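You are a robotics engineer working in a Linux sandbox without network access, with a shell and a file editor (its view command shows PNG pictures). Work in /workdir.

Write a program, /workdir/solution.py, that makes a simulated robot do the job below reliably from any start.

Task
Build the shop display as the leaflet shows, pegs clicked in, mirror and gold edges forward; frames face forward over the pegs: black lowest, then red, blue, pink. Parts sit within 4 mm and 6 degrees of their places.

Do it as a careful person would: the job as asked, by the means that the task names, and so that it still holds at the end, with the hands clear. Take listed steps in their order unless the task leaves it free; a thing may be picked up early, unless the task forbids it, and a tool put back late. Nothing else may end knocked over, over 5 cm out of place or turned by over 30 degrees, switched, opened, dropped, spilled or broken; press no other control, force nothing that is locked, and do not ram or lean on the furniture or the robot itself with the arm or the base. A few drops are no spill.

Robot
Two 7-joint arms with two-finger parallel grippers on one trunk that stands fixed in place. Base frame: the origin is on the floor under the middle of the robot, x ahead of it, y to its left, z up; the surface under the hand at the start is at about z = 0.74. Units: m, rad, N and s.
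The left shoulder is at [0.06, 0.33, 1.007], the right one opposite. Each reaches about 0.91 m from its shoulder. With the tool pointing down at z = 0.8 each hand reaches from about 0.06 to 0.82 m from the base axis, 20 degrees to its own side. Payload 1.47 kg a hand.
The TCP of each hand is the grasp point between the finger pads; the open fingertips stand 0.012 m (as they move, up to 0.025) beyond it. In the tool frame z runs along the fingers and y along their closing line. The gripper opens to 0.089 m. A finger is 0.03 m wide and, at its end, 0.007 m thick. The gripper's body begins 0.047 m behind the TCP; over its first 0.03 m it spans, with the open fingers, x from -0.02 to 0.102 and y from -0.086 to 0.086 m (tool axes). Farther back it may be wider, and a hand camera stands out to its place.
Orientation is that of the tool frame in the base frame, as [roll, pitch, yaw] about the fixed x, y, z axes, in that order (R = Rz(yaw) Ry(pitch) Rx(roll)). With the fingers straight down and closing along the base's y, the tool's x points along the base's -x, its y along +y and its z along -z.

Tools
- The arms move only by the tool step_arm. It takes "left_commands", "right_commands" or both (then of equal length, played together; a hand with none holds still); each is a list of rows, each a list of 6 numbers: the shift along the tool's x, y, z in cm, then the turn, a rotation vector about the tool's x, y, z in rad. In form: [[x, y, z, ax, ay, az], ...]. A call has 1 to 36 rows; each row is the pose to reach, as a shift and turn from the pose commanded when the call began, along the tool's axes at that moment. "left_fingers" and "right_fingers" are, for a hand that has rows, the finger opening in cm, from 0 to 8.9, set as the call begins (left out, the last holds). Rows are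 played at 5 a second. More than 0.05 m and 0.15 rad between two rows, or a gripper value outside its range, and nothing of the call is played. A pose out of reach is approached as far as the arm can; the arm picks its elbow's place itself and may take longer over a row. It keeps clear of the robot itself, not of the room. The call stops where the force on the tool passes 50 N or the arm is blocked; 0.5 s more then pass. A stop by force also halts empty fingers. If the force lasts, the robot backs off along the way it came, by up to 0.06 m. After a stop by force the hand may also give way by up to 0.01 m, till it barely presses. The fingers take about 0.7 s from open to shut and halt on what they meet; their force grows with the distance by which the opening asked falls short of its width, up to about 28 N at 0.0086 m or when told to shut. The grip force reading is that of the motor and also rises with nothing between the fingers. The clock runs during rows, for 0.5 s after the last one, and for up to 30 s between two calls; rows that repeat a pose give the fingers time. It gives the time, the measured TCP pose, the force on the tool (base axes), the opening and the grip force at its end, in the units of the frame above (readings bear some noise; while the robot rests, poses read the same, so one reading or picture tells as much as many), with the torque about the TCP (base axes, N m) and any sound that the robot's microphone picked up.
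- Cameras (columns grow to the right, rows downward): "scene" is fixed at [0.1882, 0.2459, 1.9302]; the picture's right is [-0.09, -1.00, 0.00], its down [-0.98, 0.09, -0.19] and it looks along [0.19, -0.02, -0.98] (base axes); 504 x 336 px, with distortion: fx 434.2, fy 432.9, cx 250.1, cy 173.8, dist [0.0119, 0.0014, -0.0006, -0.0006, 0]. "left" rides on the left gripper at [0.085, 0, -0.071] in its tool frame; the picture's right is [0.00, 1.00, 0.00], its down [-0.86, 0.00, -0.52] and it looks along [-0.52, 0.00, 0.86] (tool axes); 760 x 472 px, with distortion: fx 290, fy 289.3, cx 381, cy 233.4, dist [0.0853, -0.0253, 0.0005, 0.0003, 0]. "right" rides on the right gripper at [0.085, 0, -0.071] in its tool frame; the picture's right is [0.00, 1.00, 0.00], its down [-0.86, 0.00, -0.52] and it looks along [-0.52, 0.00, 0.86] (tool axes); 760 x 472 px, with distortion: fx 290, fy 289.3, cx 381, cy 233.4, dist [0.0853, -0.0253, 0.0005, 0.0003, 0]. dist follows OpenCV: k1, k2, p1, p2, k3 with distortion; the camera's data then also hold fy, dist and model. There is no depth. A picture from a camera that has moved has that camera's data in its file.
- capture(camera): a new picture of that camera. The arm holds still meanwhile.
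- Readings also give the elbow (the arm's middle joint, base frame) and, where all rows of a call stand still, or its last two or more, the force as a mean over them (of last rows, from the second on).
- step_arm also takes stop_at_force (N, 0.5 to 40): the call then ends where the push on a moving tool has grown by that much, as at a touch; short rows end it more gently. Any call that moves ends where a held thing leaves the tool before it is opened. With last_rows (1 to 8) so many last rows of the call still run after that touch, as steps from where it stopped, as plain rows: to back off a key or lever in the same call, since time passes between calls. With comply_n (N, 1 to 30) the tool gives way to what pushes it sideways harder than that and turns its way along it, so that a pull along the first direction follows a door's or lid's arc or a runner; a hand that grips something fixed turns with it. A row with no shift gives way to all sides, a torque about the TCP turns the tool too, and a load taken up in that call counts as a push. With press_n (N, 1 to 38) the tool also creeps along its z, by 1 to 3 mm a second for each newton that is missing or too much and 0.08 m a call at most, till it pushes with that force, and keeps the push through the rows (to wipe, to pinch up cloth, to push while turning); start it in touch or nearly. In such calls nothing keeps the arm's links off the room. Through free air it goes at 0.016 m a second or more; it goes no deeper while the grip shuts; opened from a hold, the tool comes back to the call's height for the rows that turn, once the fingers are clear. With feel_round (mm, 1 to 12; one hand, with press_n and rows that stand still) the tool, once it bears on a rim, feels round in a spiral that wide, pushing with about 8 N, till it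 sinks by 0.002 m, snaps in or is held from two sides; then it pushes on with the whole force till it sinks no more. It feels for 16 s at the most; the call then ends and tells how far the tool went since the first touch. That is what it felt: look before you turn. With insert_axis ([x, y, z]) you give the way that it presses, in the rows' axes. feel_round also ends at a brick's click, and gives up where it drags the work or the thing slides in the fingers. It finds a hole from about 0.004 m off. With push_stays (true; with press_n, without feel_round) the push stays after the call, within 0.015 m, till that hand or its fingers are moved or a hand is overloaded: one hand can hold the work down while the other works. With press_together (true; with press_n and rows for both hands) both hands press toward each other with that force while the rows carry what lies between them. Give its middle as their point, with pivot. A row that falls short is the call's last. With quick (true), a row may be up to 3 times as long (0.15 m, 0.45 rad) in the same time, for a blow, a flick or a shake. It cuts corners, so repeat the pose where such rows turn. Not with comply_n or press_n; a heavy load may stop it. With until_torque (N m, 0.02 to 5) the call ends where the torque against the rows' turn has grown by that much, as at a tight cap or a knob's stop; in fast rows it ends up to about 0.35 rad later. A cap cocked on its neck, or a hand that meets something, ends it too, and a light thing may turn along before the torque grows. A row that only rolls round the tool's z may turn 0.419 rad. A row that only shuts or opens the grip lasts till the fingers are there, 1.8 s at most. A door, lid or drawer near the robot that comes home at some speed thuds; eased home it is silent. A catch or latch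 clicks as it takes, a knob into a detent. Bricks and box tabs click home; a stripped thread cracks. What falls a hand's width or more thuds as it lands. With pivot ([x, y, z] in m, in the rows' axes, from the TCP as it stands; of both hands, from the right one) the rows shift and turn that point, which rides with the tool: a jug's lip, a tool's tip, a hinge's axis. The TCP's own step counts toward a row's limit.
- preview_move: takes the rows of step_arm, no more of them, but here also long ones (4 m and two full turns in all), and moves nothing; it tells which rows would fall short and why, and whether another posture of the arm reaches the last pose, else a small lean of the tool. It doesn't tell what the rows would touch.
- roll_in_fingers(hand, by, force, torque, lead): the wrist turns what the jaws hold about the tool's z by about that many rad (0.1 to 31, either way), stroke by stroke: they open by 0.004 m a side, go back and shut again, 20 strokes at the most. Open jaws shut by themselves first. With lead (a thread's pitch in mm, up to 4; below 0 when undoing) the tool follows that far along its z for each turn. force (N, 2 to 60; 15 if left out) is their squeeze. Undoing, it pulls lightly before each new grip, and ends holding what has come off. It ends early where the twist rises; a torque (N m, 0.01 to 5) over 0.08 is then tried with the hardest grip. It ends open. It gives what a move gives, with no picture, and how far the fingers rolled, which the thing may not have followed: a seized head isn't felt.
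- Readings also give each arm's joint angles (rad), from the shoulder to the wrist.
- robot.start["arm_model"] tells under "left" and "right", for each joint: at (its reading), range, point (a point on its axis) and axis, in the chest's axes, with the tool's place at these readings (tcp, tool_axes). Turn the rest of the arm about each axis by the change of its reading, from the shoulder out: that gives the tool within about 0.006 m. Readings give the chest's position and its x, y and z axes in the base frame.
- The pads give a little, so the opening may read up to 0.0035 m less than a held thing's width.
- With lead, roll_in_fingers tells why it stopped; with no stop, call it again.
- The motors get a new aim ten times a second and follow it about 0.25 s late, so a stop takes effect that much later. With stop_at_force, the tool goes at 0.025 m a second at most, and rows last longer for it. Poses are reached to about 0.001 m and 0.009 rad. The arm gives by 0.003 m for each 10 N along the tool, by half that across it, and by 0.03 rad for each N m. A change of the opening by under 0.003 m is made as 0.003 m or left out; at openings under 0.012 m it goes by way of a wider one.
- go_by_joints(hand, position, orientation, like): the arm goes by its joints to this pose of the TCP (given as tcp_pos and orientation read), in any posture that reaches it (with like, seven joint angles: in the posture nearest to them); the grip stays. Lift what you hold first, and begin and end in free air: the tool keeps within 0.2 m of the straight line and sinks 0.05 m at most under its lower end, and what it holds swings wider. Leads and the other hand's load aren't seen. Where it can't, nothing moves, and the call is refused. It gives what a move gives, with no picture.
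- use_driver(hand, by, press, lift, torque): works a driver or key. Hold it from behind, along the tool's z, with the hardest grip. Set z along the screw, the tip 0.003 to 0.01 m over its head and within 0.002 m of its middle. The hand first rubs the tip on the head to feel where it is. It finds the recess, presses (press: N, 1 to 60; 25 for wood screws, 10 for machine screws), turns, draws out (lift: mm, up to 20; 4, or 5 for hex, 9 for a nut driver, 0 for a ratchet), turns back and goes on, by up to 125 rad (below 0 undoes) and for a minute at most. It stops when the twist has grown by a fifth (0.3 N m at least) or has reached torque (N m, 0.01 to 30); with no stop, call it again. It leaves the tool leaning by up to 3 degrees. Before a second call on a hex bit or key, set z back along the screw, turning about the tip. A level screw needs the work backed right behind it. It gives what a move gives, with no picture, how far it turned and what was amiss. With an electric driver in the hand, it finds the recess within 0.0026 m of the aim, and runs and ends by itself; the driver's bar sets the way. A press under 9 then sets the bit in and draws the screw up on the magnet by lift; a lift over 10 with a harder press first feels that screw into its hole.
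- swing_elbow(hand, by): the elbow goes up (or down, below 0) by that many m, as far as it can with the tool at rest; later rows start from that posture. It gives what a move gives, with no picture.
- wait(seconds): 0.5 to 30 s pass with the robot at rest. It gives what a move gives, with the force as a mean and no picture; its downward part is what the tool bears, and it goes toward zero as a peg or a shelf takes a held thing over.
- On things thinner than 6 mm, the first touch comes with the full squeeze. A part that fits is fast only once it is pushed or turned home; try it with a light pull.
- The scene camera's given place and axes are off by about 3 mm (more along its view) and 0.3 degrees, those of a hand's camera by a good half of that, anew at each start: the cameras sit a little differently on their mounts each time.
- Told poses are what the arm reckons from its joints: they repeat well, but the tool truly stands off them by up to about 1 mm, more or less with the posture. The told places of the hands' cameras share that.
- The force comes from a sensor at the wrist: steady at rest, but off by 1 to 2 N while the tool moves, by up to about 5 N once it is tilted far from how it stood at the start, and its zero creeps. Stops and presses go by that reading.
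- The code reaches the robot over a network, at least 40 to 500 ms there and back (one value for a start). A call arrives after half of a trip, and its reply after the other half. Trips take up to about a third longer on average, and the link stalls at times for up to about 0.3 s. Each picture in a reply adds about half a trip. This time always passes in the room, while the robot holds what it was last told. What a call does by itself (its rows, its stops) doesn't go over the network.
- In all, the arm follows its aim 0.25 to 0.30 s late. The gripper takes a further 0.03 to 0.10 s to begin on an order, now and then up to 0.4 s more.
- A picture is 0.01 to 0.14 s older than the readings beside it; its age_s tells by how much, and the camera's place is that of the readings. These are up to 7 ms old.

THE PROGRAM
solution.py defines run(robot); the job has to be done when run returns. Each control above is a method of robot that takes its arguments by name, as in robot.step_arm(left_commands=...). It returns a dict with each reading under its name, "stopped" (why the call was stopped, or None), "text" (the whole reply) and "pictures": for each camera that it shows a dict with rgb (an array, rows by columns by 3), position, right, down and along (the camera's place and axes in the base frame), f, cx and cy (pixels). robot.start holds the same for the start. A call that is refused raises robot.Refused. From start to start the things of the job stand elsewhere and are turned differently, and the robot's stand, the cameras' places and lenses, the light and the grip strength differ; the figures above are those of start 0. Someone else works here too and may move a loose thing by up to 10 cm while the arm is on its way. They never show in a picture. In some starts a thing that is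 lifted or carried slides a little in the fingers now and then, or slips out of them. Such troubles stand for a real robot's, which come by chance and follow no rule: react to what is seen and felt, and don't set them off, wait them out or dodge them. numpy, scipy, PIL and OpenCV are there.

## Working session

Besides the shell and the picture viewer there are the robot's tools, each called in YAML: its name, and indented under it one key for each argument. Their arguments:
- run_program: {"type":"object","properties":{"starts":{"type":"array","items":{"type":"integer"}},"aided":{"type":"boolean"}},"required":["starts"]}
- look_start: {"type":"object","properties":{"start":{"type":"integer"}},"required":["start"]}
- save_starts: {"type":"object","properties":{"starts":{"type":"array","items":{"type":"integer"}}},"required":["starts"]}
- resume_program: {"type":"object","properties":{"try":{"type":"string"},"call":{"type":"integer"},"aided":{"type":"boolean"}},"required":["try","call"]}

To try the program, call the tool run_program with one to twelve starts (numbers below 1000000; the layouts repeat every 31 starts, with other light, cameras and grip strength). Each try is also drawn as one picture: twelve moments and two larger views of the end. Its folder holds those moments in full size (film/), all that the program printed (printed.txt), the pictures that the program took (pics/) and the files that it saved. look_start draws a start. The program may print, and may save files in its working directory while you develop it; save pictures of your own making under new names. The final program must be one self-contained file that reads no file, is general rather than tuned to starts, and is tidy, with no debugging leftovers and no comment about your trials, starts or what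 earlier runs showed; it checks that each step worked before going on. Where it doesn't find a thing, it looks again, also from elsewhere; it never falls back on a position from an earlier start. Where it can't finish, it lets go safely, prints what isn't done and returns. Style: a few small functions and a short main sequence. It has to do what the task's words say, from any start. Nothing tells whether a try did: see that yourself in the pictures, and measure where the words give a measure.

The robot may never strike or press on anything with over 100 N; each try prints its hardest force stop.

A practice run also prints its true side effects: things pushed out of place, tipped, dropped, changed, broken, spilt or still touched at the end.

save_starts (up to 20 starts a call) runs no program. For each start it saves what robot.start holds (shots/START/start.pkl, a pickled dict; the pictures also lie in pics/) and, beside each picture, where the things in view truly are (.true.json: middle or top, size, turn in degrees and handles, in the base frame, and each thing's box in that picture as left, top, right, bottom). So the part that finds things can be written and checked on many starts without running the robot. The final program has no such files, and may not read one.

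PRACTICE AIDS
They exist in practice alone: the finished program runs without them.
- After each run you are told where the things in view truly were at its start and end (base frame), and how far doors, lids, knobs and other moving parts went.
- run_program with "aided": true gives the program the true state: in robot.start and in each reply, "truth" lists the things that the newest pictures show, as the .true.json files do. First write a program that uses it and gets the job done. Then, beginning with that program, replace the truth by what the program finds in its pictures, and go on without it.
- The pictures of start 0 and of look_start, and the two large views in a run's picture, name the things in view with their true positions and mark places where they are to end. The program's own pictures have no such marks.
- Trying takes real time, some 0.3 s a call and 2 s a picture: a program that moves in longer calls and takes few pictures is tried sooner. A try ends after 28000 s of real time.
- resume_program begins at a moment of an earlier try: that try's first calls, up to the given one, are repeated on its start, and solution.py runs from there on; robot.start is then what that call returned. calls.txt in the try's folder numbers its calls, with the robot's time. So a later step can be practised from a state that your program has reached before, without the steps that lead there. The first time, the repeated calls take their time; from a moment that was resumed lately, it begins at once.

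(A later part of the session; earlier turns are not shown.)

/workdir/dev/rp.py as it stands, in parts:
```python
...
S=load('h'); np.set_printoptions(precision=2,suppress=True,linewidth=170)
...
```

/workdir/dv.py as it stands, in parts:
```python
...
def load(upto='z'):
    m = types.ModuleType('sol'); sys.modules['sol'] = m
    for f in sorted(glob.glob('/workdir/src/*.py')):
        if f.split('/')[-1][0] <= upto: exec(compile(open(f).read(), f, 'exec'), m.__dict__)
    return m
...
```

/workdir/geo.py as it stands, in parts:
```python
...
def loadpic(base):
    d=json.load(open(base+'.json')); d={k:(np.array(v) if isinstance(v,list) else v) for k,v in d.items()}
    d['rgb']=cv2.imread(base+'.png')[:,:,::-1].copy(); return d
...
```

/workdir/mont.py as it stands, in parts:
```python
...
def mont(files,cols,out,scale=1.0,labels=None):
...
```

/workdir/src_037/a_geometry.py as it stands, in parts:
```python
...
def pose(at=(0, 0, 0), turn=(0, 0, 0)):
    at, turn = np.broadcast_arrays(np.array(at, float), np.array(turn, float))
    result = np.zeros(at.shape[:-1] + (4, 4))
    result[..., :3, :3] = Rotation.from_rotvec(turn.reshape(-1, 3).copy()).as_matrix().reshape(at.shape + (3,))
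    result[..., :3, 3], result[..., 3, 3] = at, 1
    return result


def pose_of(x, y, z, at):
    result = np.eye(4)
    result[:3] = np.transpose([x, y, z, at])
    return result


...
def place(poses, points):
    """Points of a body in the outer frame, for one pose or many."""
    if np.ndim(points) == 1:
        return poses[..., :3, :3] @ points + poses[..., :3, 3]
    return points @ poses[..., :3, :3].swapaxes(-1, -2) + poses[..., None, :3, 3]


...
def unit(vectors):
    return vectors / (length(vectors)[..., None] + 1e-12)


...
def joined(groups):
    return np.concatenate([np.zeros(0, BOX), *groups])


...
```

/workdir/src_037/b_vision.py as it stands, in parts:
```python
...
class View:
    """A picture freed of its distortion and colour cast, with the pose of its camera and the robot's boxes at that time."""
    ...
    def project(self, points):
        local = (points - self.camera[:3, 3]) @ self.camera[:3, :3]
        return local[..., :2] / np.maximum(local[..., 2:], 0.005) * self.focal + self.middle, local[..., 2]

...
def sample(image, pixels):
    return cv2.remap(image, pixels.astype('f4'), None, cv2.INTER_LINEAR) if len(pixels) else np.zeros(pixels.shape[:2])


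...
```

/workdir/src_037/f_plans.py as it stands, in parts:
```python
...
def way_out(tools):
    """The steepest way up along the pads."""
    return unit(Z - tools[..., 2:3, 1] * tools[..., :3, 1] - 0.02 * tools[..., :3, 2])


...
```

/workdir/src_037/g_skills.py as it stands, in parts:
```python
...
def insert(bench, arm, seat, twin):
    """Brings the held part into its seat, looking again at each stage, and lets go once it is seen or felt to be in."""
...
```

View /workdir/runs/038_start202/film.png

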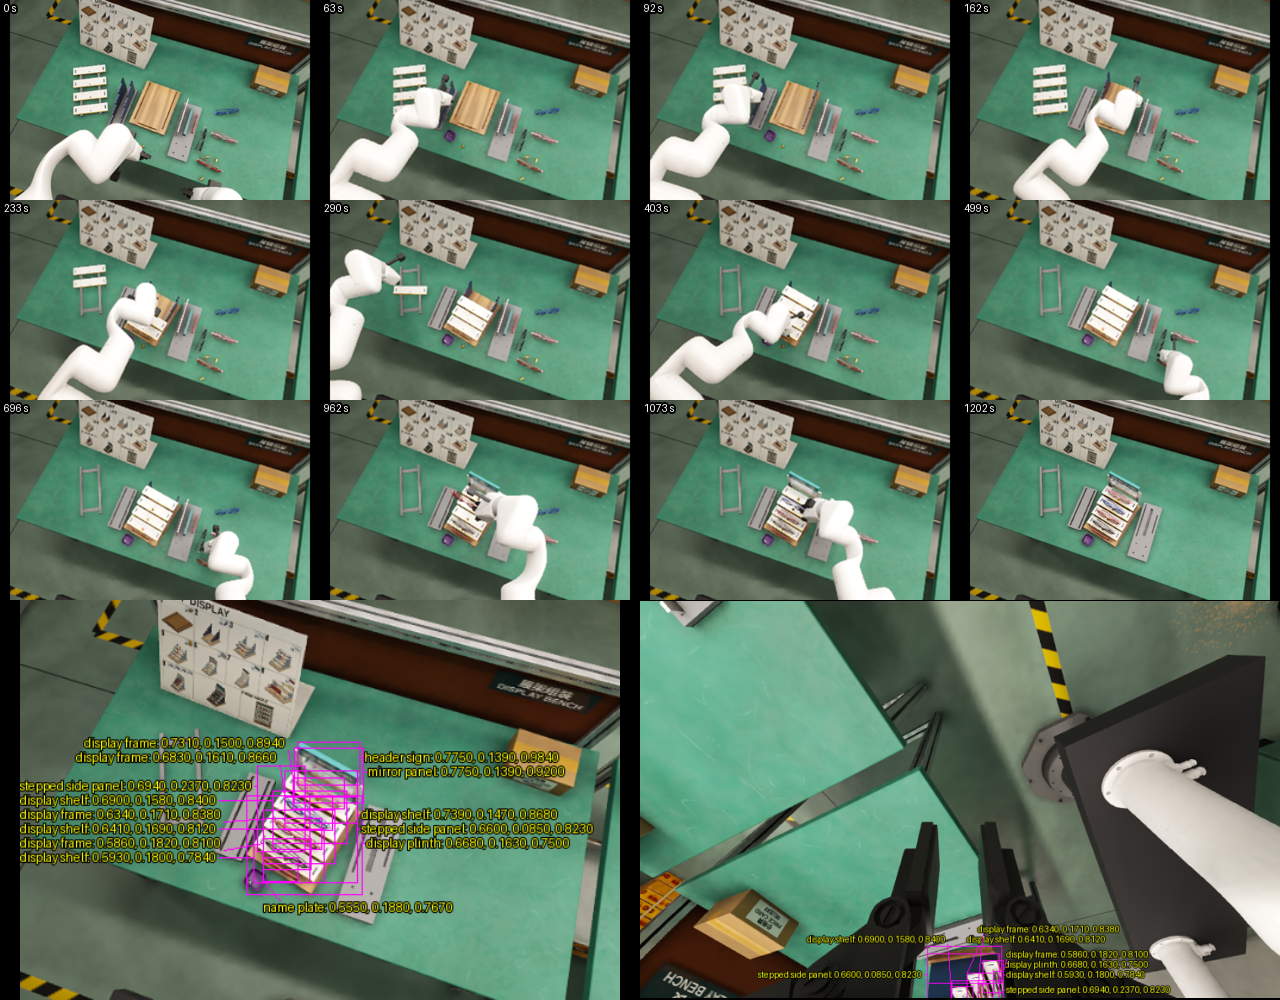

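View /workdir/runs/038_start216/film.png

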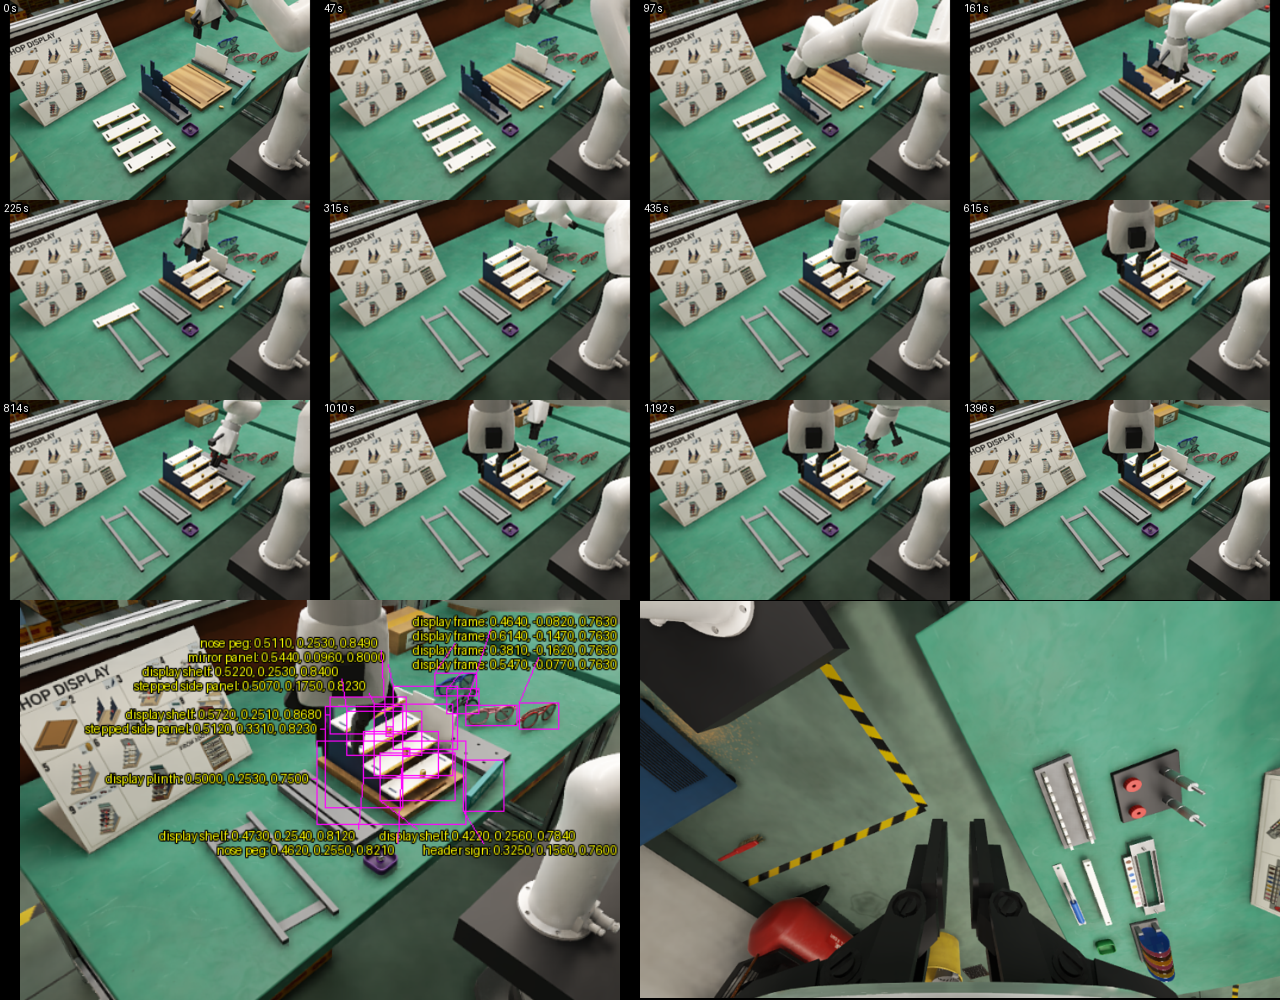

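```bash
cd /workdir; cat > /tmp/d1.py <<'EOF'
import sys; sys.path.insert(0,'/workdir/dev')
from rp import *
import json
def top(run,f,c,half=0.06,z=0.748,n=300):
    p=loadpic(f); cam=S.pose_of(*(np.array(p[k]) for k in('right','down','along','position'))); v=S.View(p,cam,S.joined([]),np.ones(3))
    xs=np.linspace(half,-half,n); P=np.array([[(c[0]+a,c[1]+b,z) for b in xs] for a in xs]); px,d=v.project(P)
    if d.min()<0.03 or S.sample(v.valid,px[::30,::30]).mean()<0.9: return None
    return S.sample(v.rgb,px),np.linalg.norm(cam[:3,3]-np.r_[c,z])
if __name__=='__main__':
    run=sys.argv[1]; c=np.array([float(sys.argv[2]),float(sys.argv[3])]); ims=[];L=[]
    lo,hi,far=int(sys.argv[4]),int(sys.argv[5]),float(sys.argv[6])
    for f in sorted(glob.glob(f'/workdir/runs/{run}/pics/*.png')):
        k=int(f.split('/')[-1][:3])
        if 'scene' in f or not lo<=k<=hi: continue
        r=top(run,f[:-4],c,float(sys.argv[7]) if len(sys.argv)>7 else 0.06,n=200)
        if r and r[1]<far: ims.append(r[0]); L.append(f.split('/')[-1][:5])
    print(L)
    mont(ims[:42],7,'/workdir/view/a.png',labels=L[:42])
EOF
python - <<'EOF'
import json
for t in json.load(open('/workdir/shots/16/pics/000_scene.true.json')) if True else []:
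    print(str(t)[:160])
EOF
python /tmp/d1.py 038_start202 0.535 0.27 1 330 0.5
```

```text
time_s
things
['021_l', '023_l', '026_l', '048_l', '066_l', '070_l', '072_l', '078_l', '093_l', '114_l', '139_l', '141_l', '145_l', '149_l', '160_l', '164_l', '216_l', '218_l', '241_r', '288_r', '302_l', '304_l']
```

View /workdir/view/a.png

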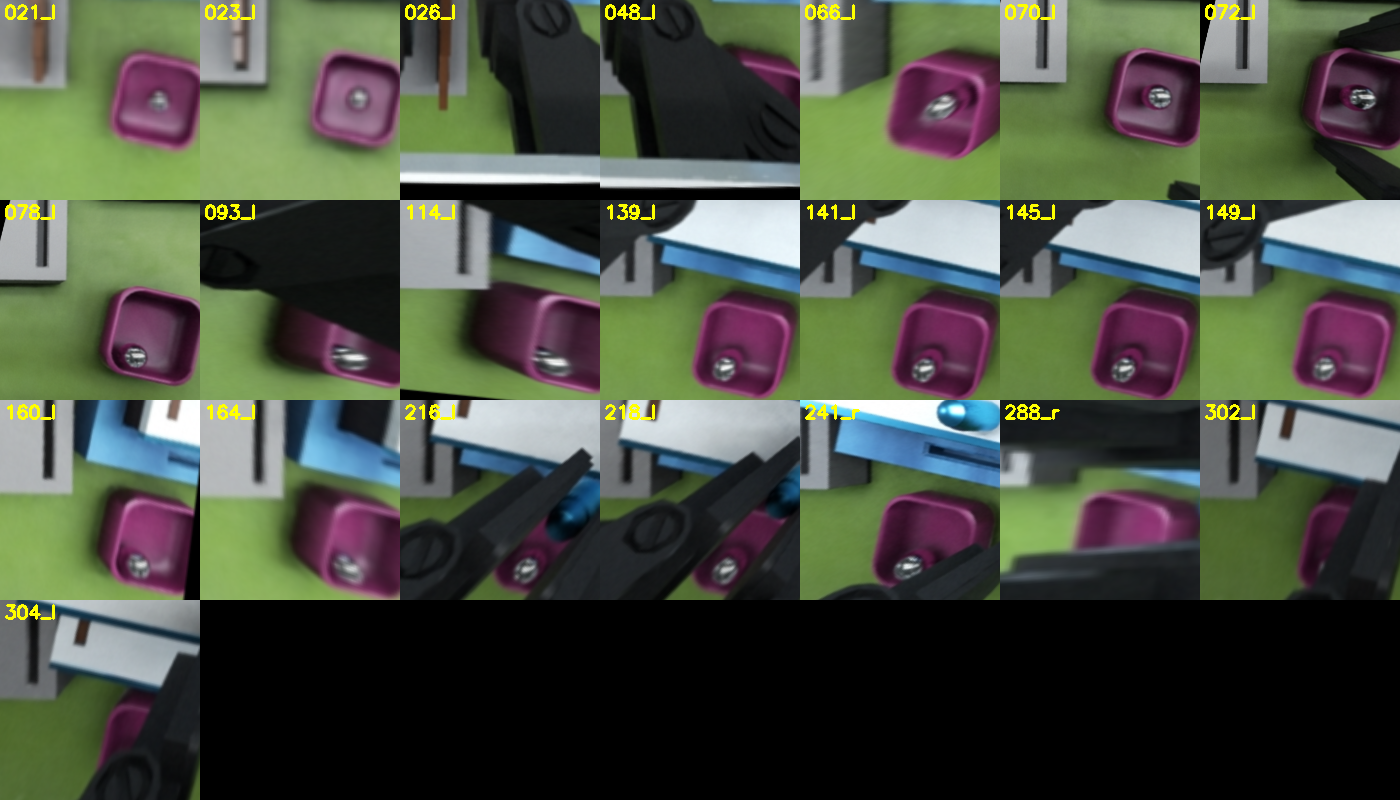

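```bash
cd /workdir; grep -l -E "draw dish" runs/0*/log.txt; sed -i 's/return S.sample(v.rgb,px),/return S.sample(v.rgb,px)[...,::-1].copy(),/' /tmp/d1.py; python /tmp/d1.py 038_start202 0.52 0.245 330 600 0.6; python - <<'EOF'
import json
for t in json.load(open('/workdir/shots/16/pics/000_scene.true.json'))['things']: print(str(t)[:130])
EOF
```

```text
runs/028_start47/log.txt
runs/029_start47/log.txt
runs/030_start78/log.txt
runs/034_start140/log.txt
runs/035_start171/log.txt
['345_l', '347_l', '381_l', '383_l', '399_r', '401_r', '429_r', '431_r', '433_r', '436_r', '450_l', '452_l', '457_l', '460_l', '462_l', '472_l', '474_l', '477_l', '479_r', '483_l', '498_r', '500_r', '502_r', '508_r', '522_l', '527_l', '548_r', '550_l', '553_r', '555_r', '557_l', '561_r', '572_r', '575_r', '577_r', '579_l', '583_r', '588_r', '591_l']
{'name': 'display plinth', 'centre': [0.724, 0.166, 0.75], 'size': [0.196, 0.256, 0.02], 'yaw': -92.0, 'tilt': 0, 'foot_top_z': [0
{'name': 'stepped side panel', 'centre': [0.664, 0.353, 0.819], 'size': [0.222, 0.005, 0.15], 'yaw': -1.0, 'tilt': 0, 'foot_top_z'
{'name': 'stepped side panel', 'centre': [0.664, 0.305, 0.819], 'size': [0.222, 0.005, 0.15], 'yaw': -1.0, 'tilt': 0, 'foot_top_z'
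{'name': 'display shelf', 'centre': [0.603, 0.489, 0.754], 'size': [0.18, 0.048, 0.005], 'yaw': -64.0, 'tilt': 0, 'foot_top_z': [0
{'name': 'display frame', 'centre': [0.63, -0.118, 0.763], 'size': [0.137, 0.013, 0.047], 'yaw': 0.0, 'tilt': 0, 'foot_top_z': [0.
{'name': 'display shelf', 'centre': [0.673, 0.524, 0.754], 'size': [0.18, 0.048, 0.005], 'yaw': -64.0, 'tilt': 0, 'foot_top_z': [0
{'name': 'display frame', 'centre': [0.518, -0.18, 0.763], 'size': [0.137, 0.013, 0.047], 'yaw': -97.0, 'tilt': 0, 'foot_top_z': [
{'name': 'display shelf', 'centre': [0.743, 0.558, 0.754], 'size': [0.18, 0.048, 0.005], 'yaw': -64.0, 'tilt': 0, 'foot_top_z': [0
{'name': 'display frame', 'centre': [0.816, -0.203, 0.763], 'size': [0.137, 0.013, 0.047], 'yaw': -62.0, 'tilt': 0, 'foot_top_z': 
{'name': 'display shelf', 'centre': [0.813, 0.593, 0.754], 'size': [0.18, 0.048, 0.005], 'yaw': -64.0, 'tilt': 0, 'foot_top_z': [0
{'name': 'display frame', 'centre': [0.674, -0.217, 0.763], 'size': [0.137, 0.013, 0.047], 'yaw': -91.0, 'tilt': 0, 'foot_top_z': 
{'name': 'mirror panel', 'centre': [0.699, 0.013, 0.8], 'size': [0.18, 0.004, 0.112], 'yaw': 0.0, 'tilt': 0, 'foot_top_z': [0.744,
{'name': 'header sign', 'centre': [0.699, -0.023, 0.766], 'size': [0.15, 0.012, 0.04], 'yaw': 0.0, 'tilt': 0, 'foot_top_z': [0.746
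{'name': 'name plate', 'centre': [0.699, -0.059, 0.763], 'size': [0.1, 0.004, 0.034], 'yaw': 0.0, 'tilt': 0, 'foot_top_z': [0.746,
{'name': 'nose peg', 'centre': [0.56, -0.211, 0.746], 'size': [0.013, 0.013, 0.021], 'yaw': 1.0, 'tilt': 90, 'foot_top_z': [0.74, 
{'name': 'nose peg', 'centre': [0.451, -0.164, 0.746], 'size': [0.013, 0.013, 0.021], 'yaw': -37.0, 'tilt': 90, 'foot_top_z': [0.7
```

View /workdir/view/a.png

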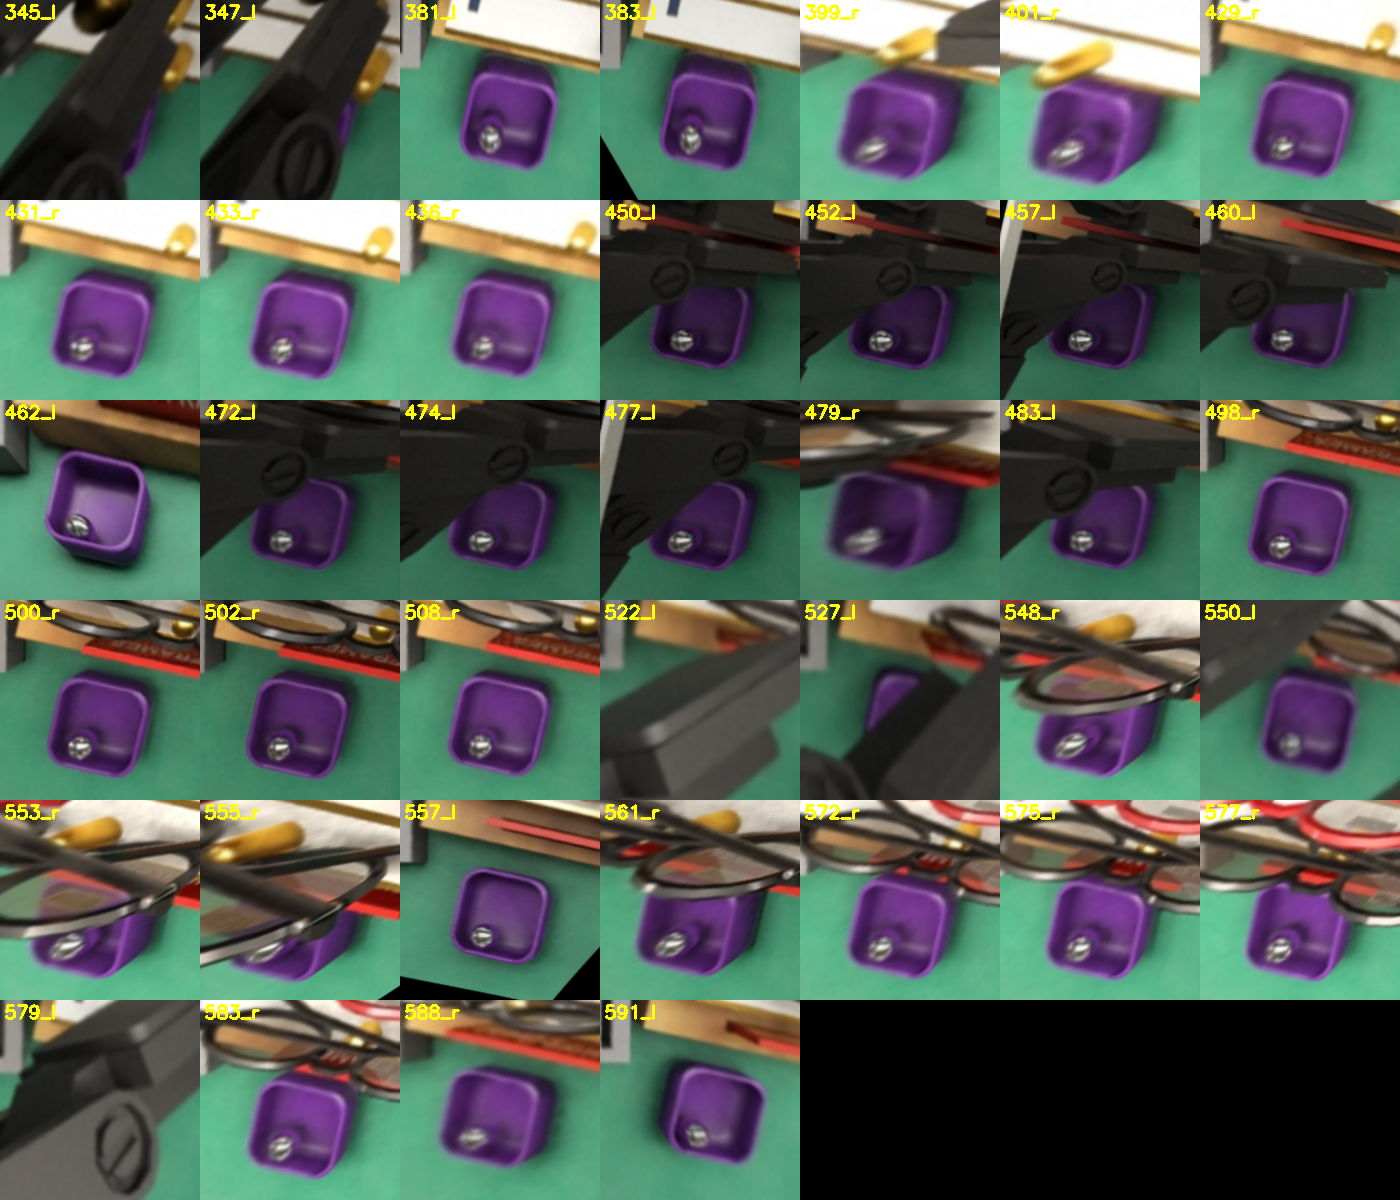

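```bash
cd /workdir; cat > /tmp/d2.py <<'EOF'
import sys; sys.path.insert(0,'/tmp')
from d1 import *
ims=[];L=[]
for run in ('028_start47','029_start47','030_start78','032_start109','034_start140','035_start171','038_start202'):
    c=np.array([0.525,0.245]); got=[]
    for f in sorted(glob.glob(f'/workdir/runs/{run}/pics/*.png'),key=lambda f:int(f.split('/')[-1].split('_')[0])):
        if 'scene' in f: continue
        p=json.load(open(f[:-4]+'.json')); d=np.array(p['position'])-np.r_[c,0.748]
        if d[2]/np.linalg.norm(d)<0.82 or np.linalg.norm(d)>0.5: continue
        r=top(run,f[:-4],c,0.06,n=200)
        if r is None: continue
        h=cv2.cvtColor(r[0],cv2.COLOR_BGR2HSV); pur=((h[...,0]>125)&(h[...,0]<155)&(h[...,1]>80)).mean()
        if pur>0.16: got.append((r[0],run[:3]+' '+f.split('/')[-1][:5]))
    k=[0,1,len(got)//2,-3,-2,-1] if len(got)>3 else []
    for i in k: ims.append(got[i][0]); L.append(got[i][1])
mont(ims,6,'/workdir/view/a.png',labels=L)
EOF
python /tmp/d2.py; grep -h -i "side eff\|ball" runs/0{28,29}_start47/printed.txt runs/030_start78/printed.txt runs/034_start140/printed.txt runs/038_start202/printed.txt; cat runs/038_start202/printed.txt | head; grep -E "draw " runs/034_start140/log.txt runs/030_start78/log.txt runs/029_start47/log.txt runs/032_start109/log.txt runs/035_start171/log.txt | cut -c1-200
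```

```text
the peg is not where it was
the right hand found no way
the display is built
runs/034_start140/log.txt:   135 #58    draw dish@(534 239 747) (506 243 740) yaw 79.3 tilt 0.0
runs/034_start140/log.txt:   166 #68    draw plinth@(724 168 749) (663 167 740) yaw -100.9 tilt 0.0
runs/030_start78/log.txt:   242 #85    draw dish@(535 238 747) (493 244 740) yaw 168.0 tilt 0.0
runs/030_start78/log.txt:   282 #95    draw plinth@(724 166 749) (653 147 740) yaw -96.8 tilt 0.0
runs/029_start47/log.txt:   182 #65    draw dish@(534 238 747) (503 266 740) yaw -177.6 tilt 0.0
runs/029_start47/log.txt:   217 #75    draw plinth@(724 166 750) (657 153 740) yaw -97.4 tilt 0.0
runs/029_start47/log.txt:   244 #84    draw plinth@(664 154 750) (654 164 740) yaw -99.6 tilt 0.0
runs/035_start171/log.txt:   146 #53    draw dish@(534 239 747) (505 243 740) yaw -101.6 tilt 0.0
runs/035_start171/log.txt:   181 #63    draw plinth@(724 166 749) (658 153 740) yaw -97.9 tilt 0.0
```

View /workdir/view/a.png

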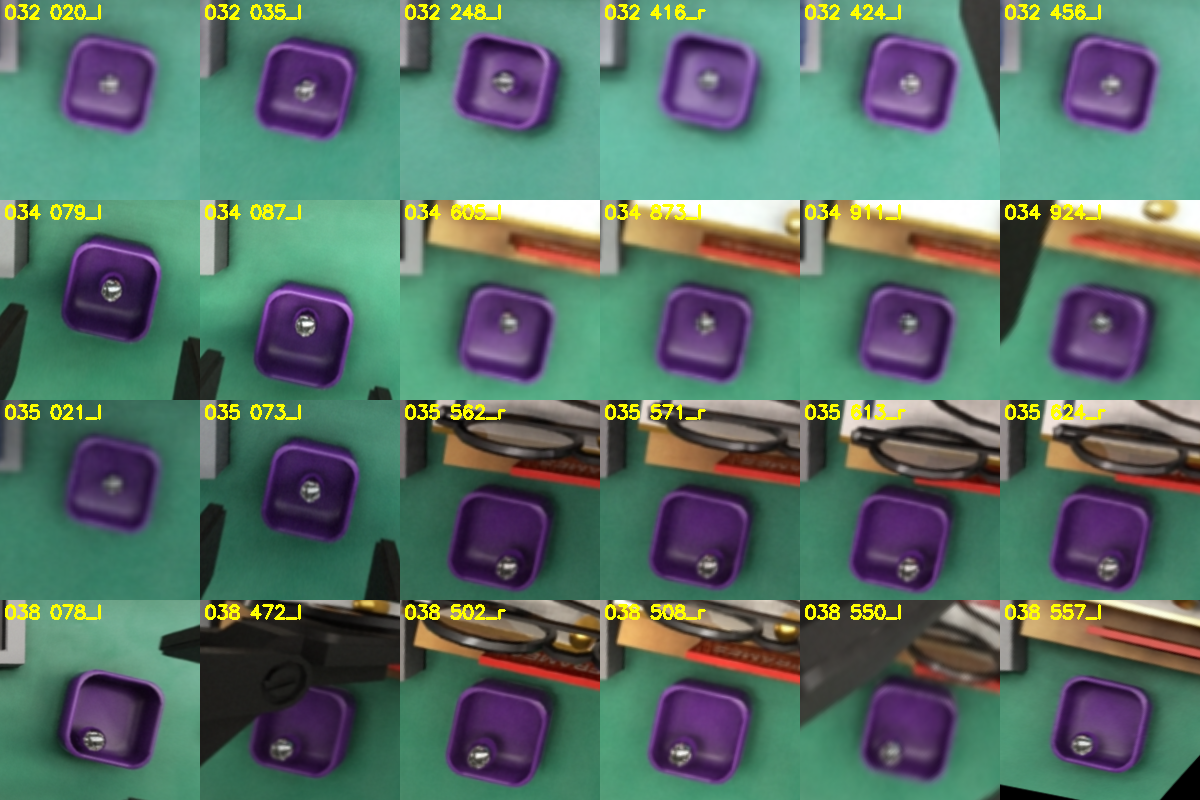

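```bash
cd /workdir; cat > /tmp/d3.py <<'EOF'
import sys; sys.path.insert(0,'/tmp')
from d1 import *
run='038_start216'; c=np.array([0.46,0.135]); ims=[];L=[]
for f in sorted(glob.glob(f'/workdir/runs/{run}/pics/*.png'),key=lambda f:int(f.split('/')[-1].split('_')[0])):
    if 'scene' in f: continue
    k=int(f.split('/')[-1][:3])
    p=json.load(open(f[:-4]+'.json')); d=np.array(p['position'])-np.r_[c,0.748]
    if d[2]/np.linalg.norm(d)<0.7 or np.linalg.norm(d)>0.45 or k>400: continue
    r=top(run,f[:-4],c,0.075,z=0.746,n=175)
    if r is None: continue
    ims.append(r[0]); L.append(f.split('/')[-1][:5])
print(L)
mont(ims[:56],8,'/workdir/view/a.png',labels=L[:56])
EOF
python /tmp/d3.py
```

```text
['000_l', '036_l', '038_l', '041_l', '044_l', '067_l', '131_l', '141_l', '152_l', '238_r', '240_r', '243_r', '245_r', '270_l', '272_l', '289_r', '297_l', '305_r', '310_r', '312_r', '314_r', '318_l', '320_l', '322_l', '324_l', '327_l', '335_r', '343_l', '349_l', '351_l', '353_l', '355_l', '362_r', '371_l', '378_r', '383_r', '385_r', '388_r', '390_r', '392_r', '395_r']
```

View /workdir/view/a.png

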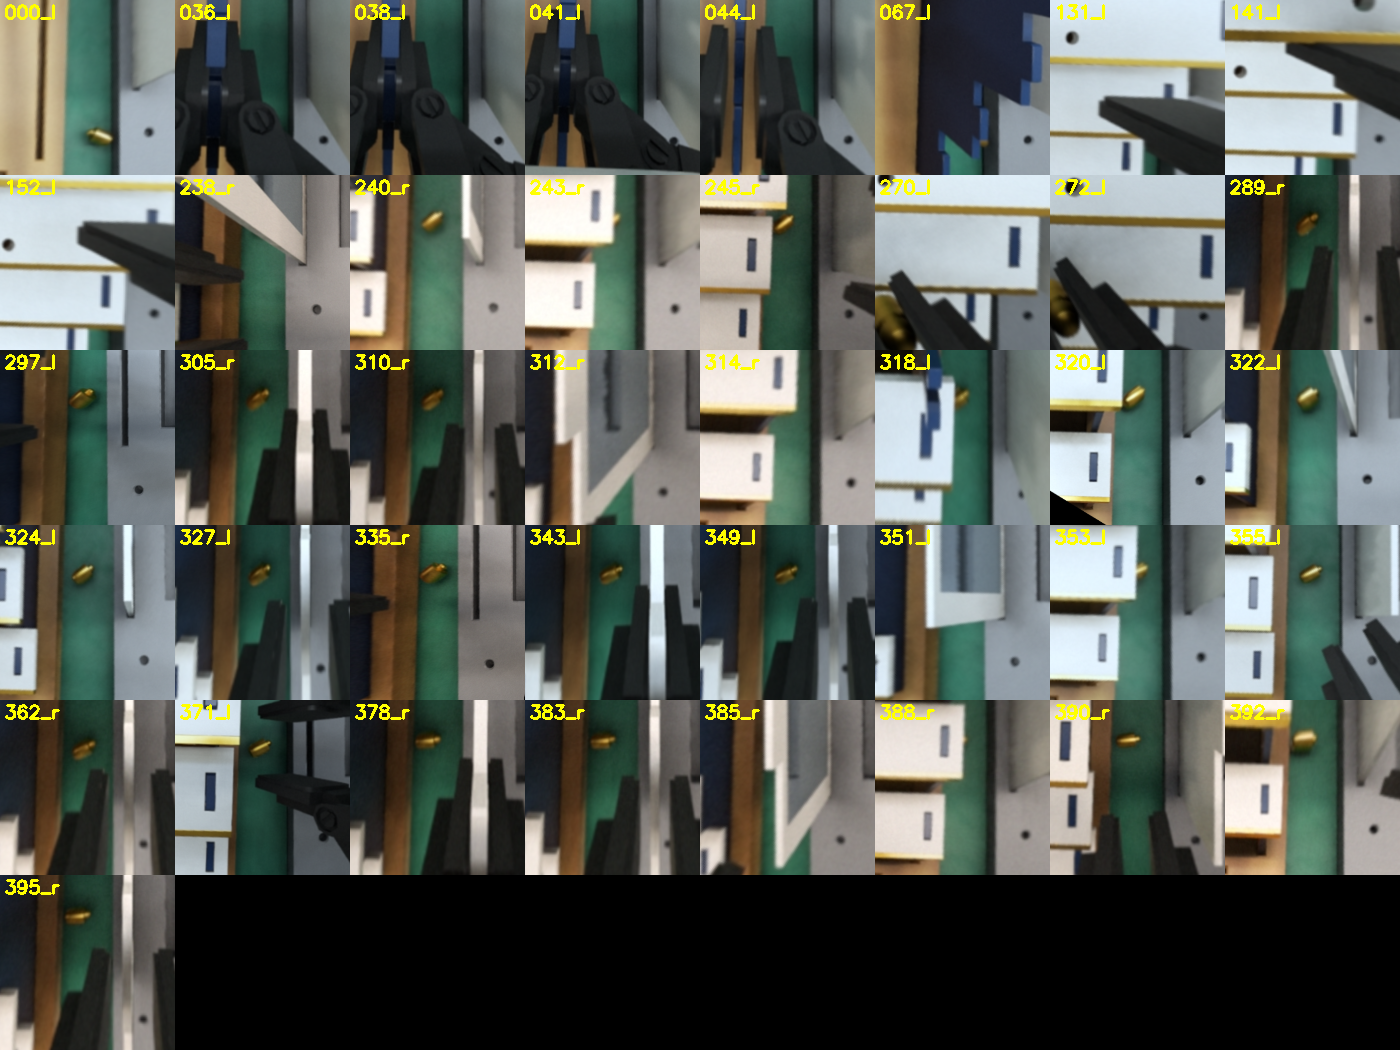

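```bash
cd /workdir; cat > /tmp/d4.py <<'EOF'
import sys; sys.path.insert(0,'/tmp')
from d1 import *
run='038_start216'; ims=[];L=[]
mount=S.pose_of((0,1,0),S.unit(np.array([-.857,0,-.515])),S.unit(np.array([-.515,0,.857])),(0.085,0,-0.071))
for k in ('297_left','335_right','371_left','238_right'):
    p=loadpic(f'/workdir/runs/{run}/pics/{k}'); cam=S.pose_of(*(np.array(p[k]) for k in('right','down','along','position'))); T=cam@np.linalg.inv(mount)
    w=S.way_out(T); G=S.pose(-0.05*w)@T
    print(k,'hover',T[:3,3]*1000,'x',T[:3,0],'y',T[:3,1],'z',T[:3,2],'goal tip',S.place(G,0.024*S.Z)*1000)
    ims.append(p['rgb'][100:472,130:630,::-1].copy()); L.append(k)
mont(ims,2,'/workdir/view/a.png',labels=L)
EOF
python /tmp/d4.py; ls runs/038_start216/pics | grep png | tr '\n' ' ' | cut -c1000-2400; sed -n 255,285p runs/038_start216/calls.txt | tr '\n' ';'
```

```text
297_left hover [494.54 128.06 817.75] x [-0.09 -0.97 -0.24] y [-1.    0.09  0.  ] z [ 0.02  0.24 -0.97] goal tip [494.88 134.17 744.48]
335_right hover [493.02 128.48 817.  ] x [-0.14 -0.96 -0.24] y [-0.99  0.14  0.  ] z [ 0.03  0.24 -0.97] goal tip [493.77 134.47 743.71]
371_left hover [494.29 127.06 817.96] x [0.04 0.9  0.44] y [ 1.   -0.04 -0.  ] z [ 0.02  0.44 -0.9 ] goal tip [494.68 137.94 746.36]
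238_right hover [417.7  131.84 814.59] x [ 0.05 -1.   -0.  ] y [-1.   -0.05 -0.  ] z [ 0.  0. -1.] goal tip [417.94 131.93 740.59]
4_right.png 318_left.png 320_left.png 322_left.png 324_left.png 327_left.png 329_left.png 335_right.png 343_left.png 349_left.png 351_left.png 353_left.png 355_left.png 359_left.png 362_right.png 364_right.png 371_left.png 378_right.png 383_right.png 385_right.png 388_right.png 390_right.png 392_right.png 395_right.png 397_right.png 404_left.png 407_right.png 413_right.png 415_right.png 418_right.png 420_right.png 422_right.png 425_right.png 427_right.png 429_right.png 432_right.png 434_right.png 437_right.png 439_right.png 441_right.png 444_right.png 446_right.png 448_right.png 451_right.png 454_right.png 456_right.png 459_right.png 461_right.png 463_right.png 465_right.png 467_right.png 469_right.png 471_right.png 473_right.png 476_right.png 479_right.png 481_right.png 483_right.png 485_right.png 488_right.png 490_right.png 493_right.png 495_right.png 497_right.png 499_right.png 501_right.png 503_right.png 505_right.png 507_right.png 511_right.png 513_right.png 515_right.png 517_right.png 519_right.png 
255 604.0 s step_arm;256 605.7 s step_arm;257 607.3 s step_arm;258 609.0 s step_arm;259 614.5 s step_arm;260 619.1 s step_arm;261 619.5 s capture;262 621.9 s step_arm;263 624.1 s step_arm;264 625.8 s step_arm;265 627.7 s step_arm;266 628.1 s capture;267 632.4 s step_arm;268 632.8 s capture;269 639.9 s step_arm;270 640.4 s capture;271 648.5 s step_arm;272 653.1 s step_arm;273 653.5 s capture;274 660.4 s step_arm;275 660.8 s capture;276 666.9 s step_arm;277 667.3 s capture;278 671.5 s step_arm;279 672.0 s capture;280 689.2 s step_arm;281 689.6 s capture;282 693.0 s step_arm;283 693.4 s capture;284 695.2 s step_arm;285 697.4 s step_arm;
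```

View /workdir/view/a.png

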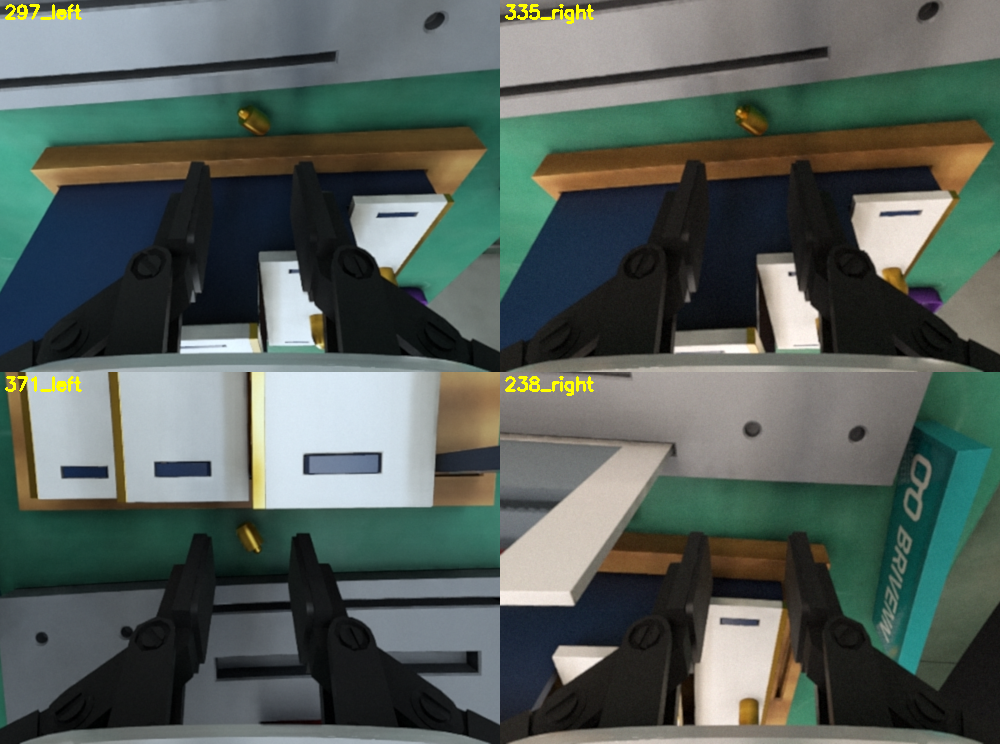

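```bash
cd /workdir; for f in $(grep -l "fingers missed" runs/0[23]*/log.txt); do grep -B12 "TROUBLE the fingers missed" $f | grep -E "close_on|fingers=0|missed" | sed "s#^#$(echo $f | cut -d/ -f2) #" | cut -c1-170; done | tail -60; echo; grep -h -A14 "take_hold peg.* lean" runs/03*/log.txt | grep -E "fingers=0" | grep -oE "w[0-9.]+" | sort | uniq -c
```

```text
021_start0   1040 #565   close_on left blue frame@(592 -190 762)
021_start0   1042 #566    step l n=2 fingers=0.0 -> (582.2 -187.6 787.0) F(0.5 0.9 3.4) w5.7 
021_start0   1042 #566    TROUBLE the fingers missed the blue frame
031_start64   1069 #452     close_on left black frame@(456 126 766)
031_start64   1070 #453      step l n=2 fingers=0.0 -> (436.0 111.6 798.9) F(-0.3 0.0 0.3) w0.0 
031_start64   1070 #453      TROUBLE the fingers missed the black frame
031_start64   1116 #469     close_on right black frame@(461 134 766)
031_start64   1118 #470      step r n=2 fingers=0.0 -> (412.9 113.9 800.5) F(-1.1 -0.7 1.4) w11.2 
031_start64   1118 #470      TROUBLE the fingers missed the black frame
031_start64   1161 #485     close_on left black frame@(461 135 766)
031_start64   1162 #486      step l n=2 fingers=0.0 -> (411.8 114.0 799.1) F(-0.2 -2.2 0.5) w5.8 
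031_start64   1162 #486      TROUBLE the fingers missed the black frame
031_start69   1387 #525     close_on right black frame@(510 -17 755)
031_start69   1389 #526      step r n=2 fingers=0.0 -> (481.1 -16.1 779.5) F(0.5 -4.0 6.4) w16.6 
031_start69   1389 #526      TROUBLE the fingers missed the black frame
031_start69   1433 #542     close_on left black frame@(508 -13 757)
031_start69   1435 #543      step l n=2 fingers=0.0 -> (484.7 -20.0 787.6) F(1.7 -3.3 1.8) w11.5 
031_start69   1435 #543      TROUBLE the fingers missed the black frame
031_start69   1473 #557     close_on left black frame@(506 -12 757)
031_start69   1475 #558      step l n=2 fingers=0.0 -> (474.7 -21.4 780.9) F(1.5 -4.7 1.5) w19.4 
031_start69   1475 #558      TROUBLE the fingers missed the black frame
031_start76    480 #195     close_on left shelf@(577 357 762)
031_start76    483 #196      step l n=2 fingers=0.0 -> (504.4 371.3 793.6) F(0.2 8.6 4.5) M(0.28 0.04 0.23) w9.7 stopped in row 1 (left hand): the force on the tool passe
031_start76    483 #196      TROUBLE the fingers missed the shelf
031_start88   1449 #528     close_on left black frame@(520 137 770)
031_start88   1451 #529      step l n=2 fingers=0.0 -> (506.5 123.2 809.8) F(0.2 0.9 15.4) w0.0 
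031_start88   1451 #529      TROUBLE the fingers missed the black frame
031_start88   1501 #545     close_on right black frame@(524 126 767)
031_start88   1503 #546      step r n=2 fingers=0.0 -> (487.5 129.8 804.7) F(0.2 3.9 0.8) w6.0 
031_start88   1503 #546      TROUBLE the fingers missed the black frame
032_start93    517 #241   close_on left peg@(729 -34 746)
032_start93    519 #242    step l n=2 fingers=0.0 -> (727.3 -34.1 770.8) F(0.2 -0.2 -0.1) w0.0 
032_start93    519 #242    TROUBLE the fingers missed the peg
032_start97    396 #181   close_on left peg@(357 29 746)
032_start97    397 #182    step l n=2 fingers=0.0 -> (348.7 27.4 770.5) F(-2.6 -0.5 1.3) w0.0 
032_start97    397 #182    TROUBLE the fingers missed the peg
035_start171    673 #252   close_on left peg@(558 -164 746)
035_start171    675 #253    step l n=2 fingers=0.0 -> (565.0 -161.4 769.8) F(0.2 0.3 0.0) w0.0 
035_start171    675 #253    TROUBLE the fingers missed the peg

      5 w12.8
      1 w12.9
      1 w13.3
      1 w16.6
      1 w20.7
      1 w21.2
```

```bash
cd /workdir; python - <<'EOF'
import glob
caps=[l.split()[0] for l in open('runs/038_start216/calls.txt') if 'capture' in l]
files=sorted((p.split('/')[-1][:-4] for p in glob.glob('runs/038_start216/pics/*.png') if '000_' not in p),key=lambda p:int(p.split('_')[0]))
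print(len(caps),len(files)); print([(c,f) for c,f in zip(caps,files) if 225<int(f.split('_')[0])<300])
EOF
grep -nE " bring |TROUBLE|FORCED" runs/035_start185/log.txt | cut -c1-100 | sed -n 1,30p; sed -n 1,60p dev/dry.py
```

```text
146 146
[('200', '238_right'), ('202', '240_right'), ('204', '243_right'), ('206', '245_right'), ('208', '247_right'), ('210', '249_right'), ('215', '255_right'), ('218', '258_left'), ('229', '270_left'), ('231', '272_left'), ('246', '289_right'), ('248', '291_right'), ('254', '297_left')]
219:    42 #20  bring seat side panel (78 9 8)
241:    63 #26   FORCED DROP (507 409 784) yaw -92.8 tilt 0.3
245:    68 #29   TROUBLE the side panel slipped out of the fingers
285:    98 #37  bring seat side panel (78 9 8)
373:   131 #55  bring seat side panel (-78 9 8)
462:   163 #73  bring seat shelf (0 -77 42)
489:   179 #81     FORCED DROP (396 548 847) yaw -82.3 tilt 5.8
493:   184 #84     TROUBLE the shelf slipped out of the fingers
537:   203 #92  bring seat shelf (0 -77 42)
628:   237 #112 bring seat shelf (0 -27 70)
717:   269 #131 bring seat shelf (0 23 98)
800:   295 #147 bring seat shelf (0 73 126)
885:   324 #166 bring seat peg (0 -88 42)
901:   338 #169   TROUBLE there is no room round the peg
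903:   338 #169 bring seat peg (0 -88 42)
943:   377 #183 bring seat peg (0 -88 42)
1040:   456 #220 bring seat peg (0 -38 70)
1054:   469 #224   TROUBLE the peg is not where it was
1056:   469 #224 bring seat peg (0 -38 70)
1095:   503 #238 bring seat peg (0 -38 70)
1194:   586 #275 bring seat peg (0 12 98)
1298:   669 #313 bring seat peg (0 62 126)
1331:   697 #325 bring seat peg (0 62 126)
1361:   725 #335    TROUBLE the peg slipped out of the fingers
1402:   749 #343 bring seat peg (0 62 126)
1500:   832 #379 bring seat mirror (0 109 124)
1584:   866 #396 bring seat header (0 109 224)
1590:   866 #396    TROUBLE the left hand found no way
1675:   904 #416 bring seat name plate (0 -116 10)
1824:   987 #450 bring seat black frame (0 -86 47)
# dry run: exact kinematics, perception that confirms what is believed
import sys; sys.path.insert(0,'/workdir'); sys.path.insert(0,'/workdir/dev')
L=list(map(int,sys.argv[1:])); sys.argv=['x']; from off import *; import traceback,re
from scipy.spatial.transform import Rotation
class Mock:
    Refused=KeyError
    def __init__(m,B): m.B=B; m.t=0; m.pics=0; m.next_width=None; m.state={a.side:[a.aim.copy(),a.joints.copy(),0.089] for a in B.arms}; m.bear=False
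    def reply(m,text=''):
        r=dict(stopped=None,text=text)
        for s,(T,q,w) in m.state.items(): r.update({s+'_tcp_pos':T[:3,3],s+'_orientation':Rotation.from_matrix(T[:3,:3]).as_euler('xyz'),s+'_joint angles':q,s+'_gripper_width':w,s+'_force':np.zeros(3),s+'_moment':np.zeros(3)})
        return r
    def go_by_joints(m,hand,position,orientation,like): m.state[hand][1]=np.array(like); m.t+=3; LOG.append('go'); return m.reply()
    def step_arm(m,**k):
        text=''
        for a in m.B.arms:
            rows=k.get(a.side+'_commands')
            if rows is None: continue
            st=m.state[a.side]; rows=np.array(rows); P=st[0]@S.pose(rows[:,:3]/100,rows[:,3:]); assert len(rows)<=36
            d,an=S.offset(np.r_[st[0][None],P[:-1]],P); assert d.max()<0.0501 and an.max()<0.1501,(d.max(),an.max())
            Q=a.chain.track(st[1],P); bad=((Q<a.chain.low-0.15-[0,0,0,.4,0,0,.07])|(Q>a.chain.high+0.15+np.eye(7)[6]*.07)).any(1)|(S.offset(a.chain.forward(Q)[0],P)[0]>0.003)
            n=bad.argmax() if bad.any() else len(P)
            if bad.any(): text='out of reach'; LOG.append('REACH'+str(Q[n].round(2))+f'{n}/{len(P)} {S.offset(a.chain.forward(Q)[0],P)[0][n]*1000:.0f}mm '+'>'.join(f.name for f in traceback.extract_stack()[-7:-2]))
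            if n: st[0],st[1]=P[n-1],Q[n-1]
            m.t+=n*0.2+0.8
            f=k.get(a.side+'_fingers')
            if f is not None: st[2]=f/100 if f>0 else m.next_width if m.next_width else st[2] if a.held else 0
        return m.reply(text)
def bear(arm,force,rounds): arm.robot.t+=1.6; arm.clicks+=force>15
S.Arm.bear=bear
LOG=[]
fh=S.find_hole
def find_hole(arm,kind,home,along,step): S.touch_down(arm,home,0.0075); arm.robot.t+=4; return True
S.find_hole=find_hole
ci=S.click_in
def click_in(arm,top): ci(arm,top); return True
S.click_in=click_in
pd=S.plan_drag
def plan_drag(B,t):
    p=pd(B,t)
    if p: LOG.append(p[0].side[0]+str((S.inverse(t.pose)[:3,:3]@p[2]*1000).round())+str((S.place(S.inverse(t.pose),S.place(p[1],0.024*S.Z))*1000).round())+str(p[1][:3,2].round(1))); t.pose=S.pose(p[2])@t.pose
    return None if not p else p
def drag(B,t): return bool(plan_drag(B,t))
S.drag=drag
import warnings; warnings.simplefilter('ignore')
S.glass_side=lambda where,views,others:where
S.measure=lambda bench,thing,guess,views:S.Fit(guess,90,100)
rt=S.Arm.route
def route(arm,goal,obs):
    r=rt(arm,goal,obs)
    if r is None: LOG.append('noroute')
    return r
S.Arm.route=route
def note(name):
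    f=getattr(S,name)
    def g(*a):
        t=[x for x in a if isinstance(x,(S.Thing,S.Seat))]; LOG.append(dict(set_aside='ASIDE:',unblock='UNBLOCK:',draw_display='DRAW',put_down='put',hand_over='H',insert='',seek='SEEK:',drag='DRAG:',lift_out='LIFT:')[name]+(t[0].kind.name[:3] if t else ''))
        if name=='draw_display': B=a[0]; LOG[-1]+=str(((B.site-B.plinth.pose)[:2,3]*1000).round())+f'{np.degrees(S.turn_of(B.site@S.inverse(B.plinth.pose))[2]):.0f}'
        return f(*a)
    setattr(S,name,g)
for n in 'set_aside unblock draw_display put_down hand_over insert drag lift_out'.split(): note(n)
```

save_starts:
  starts: [216]

```text
shots/216: start.pkl, pics/000_scene.true.json, pics/000_right.true.json, pics/000_left.true.json
```

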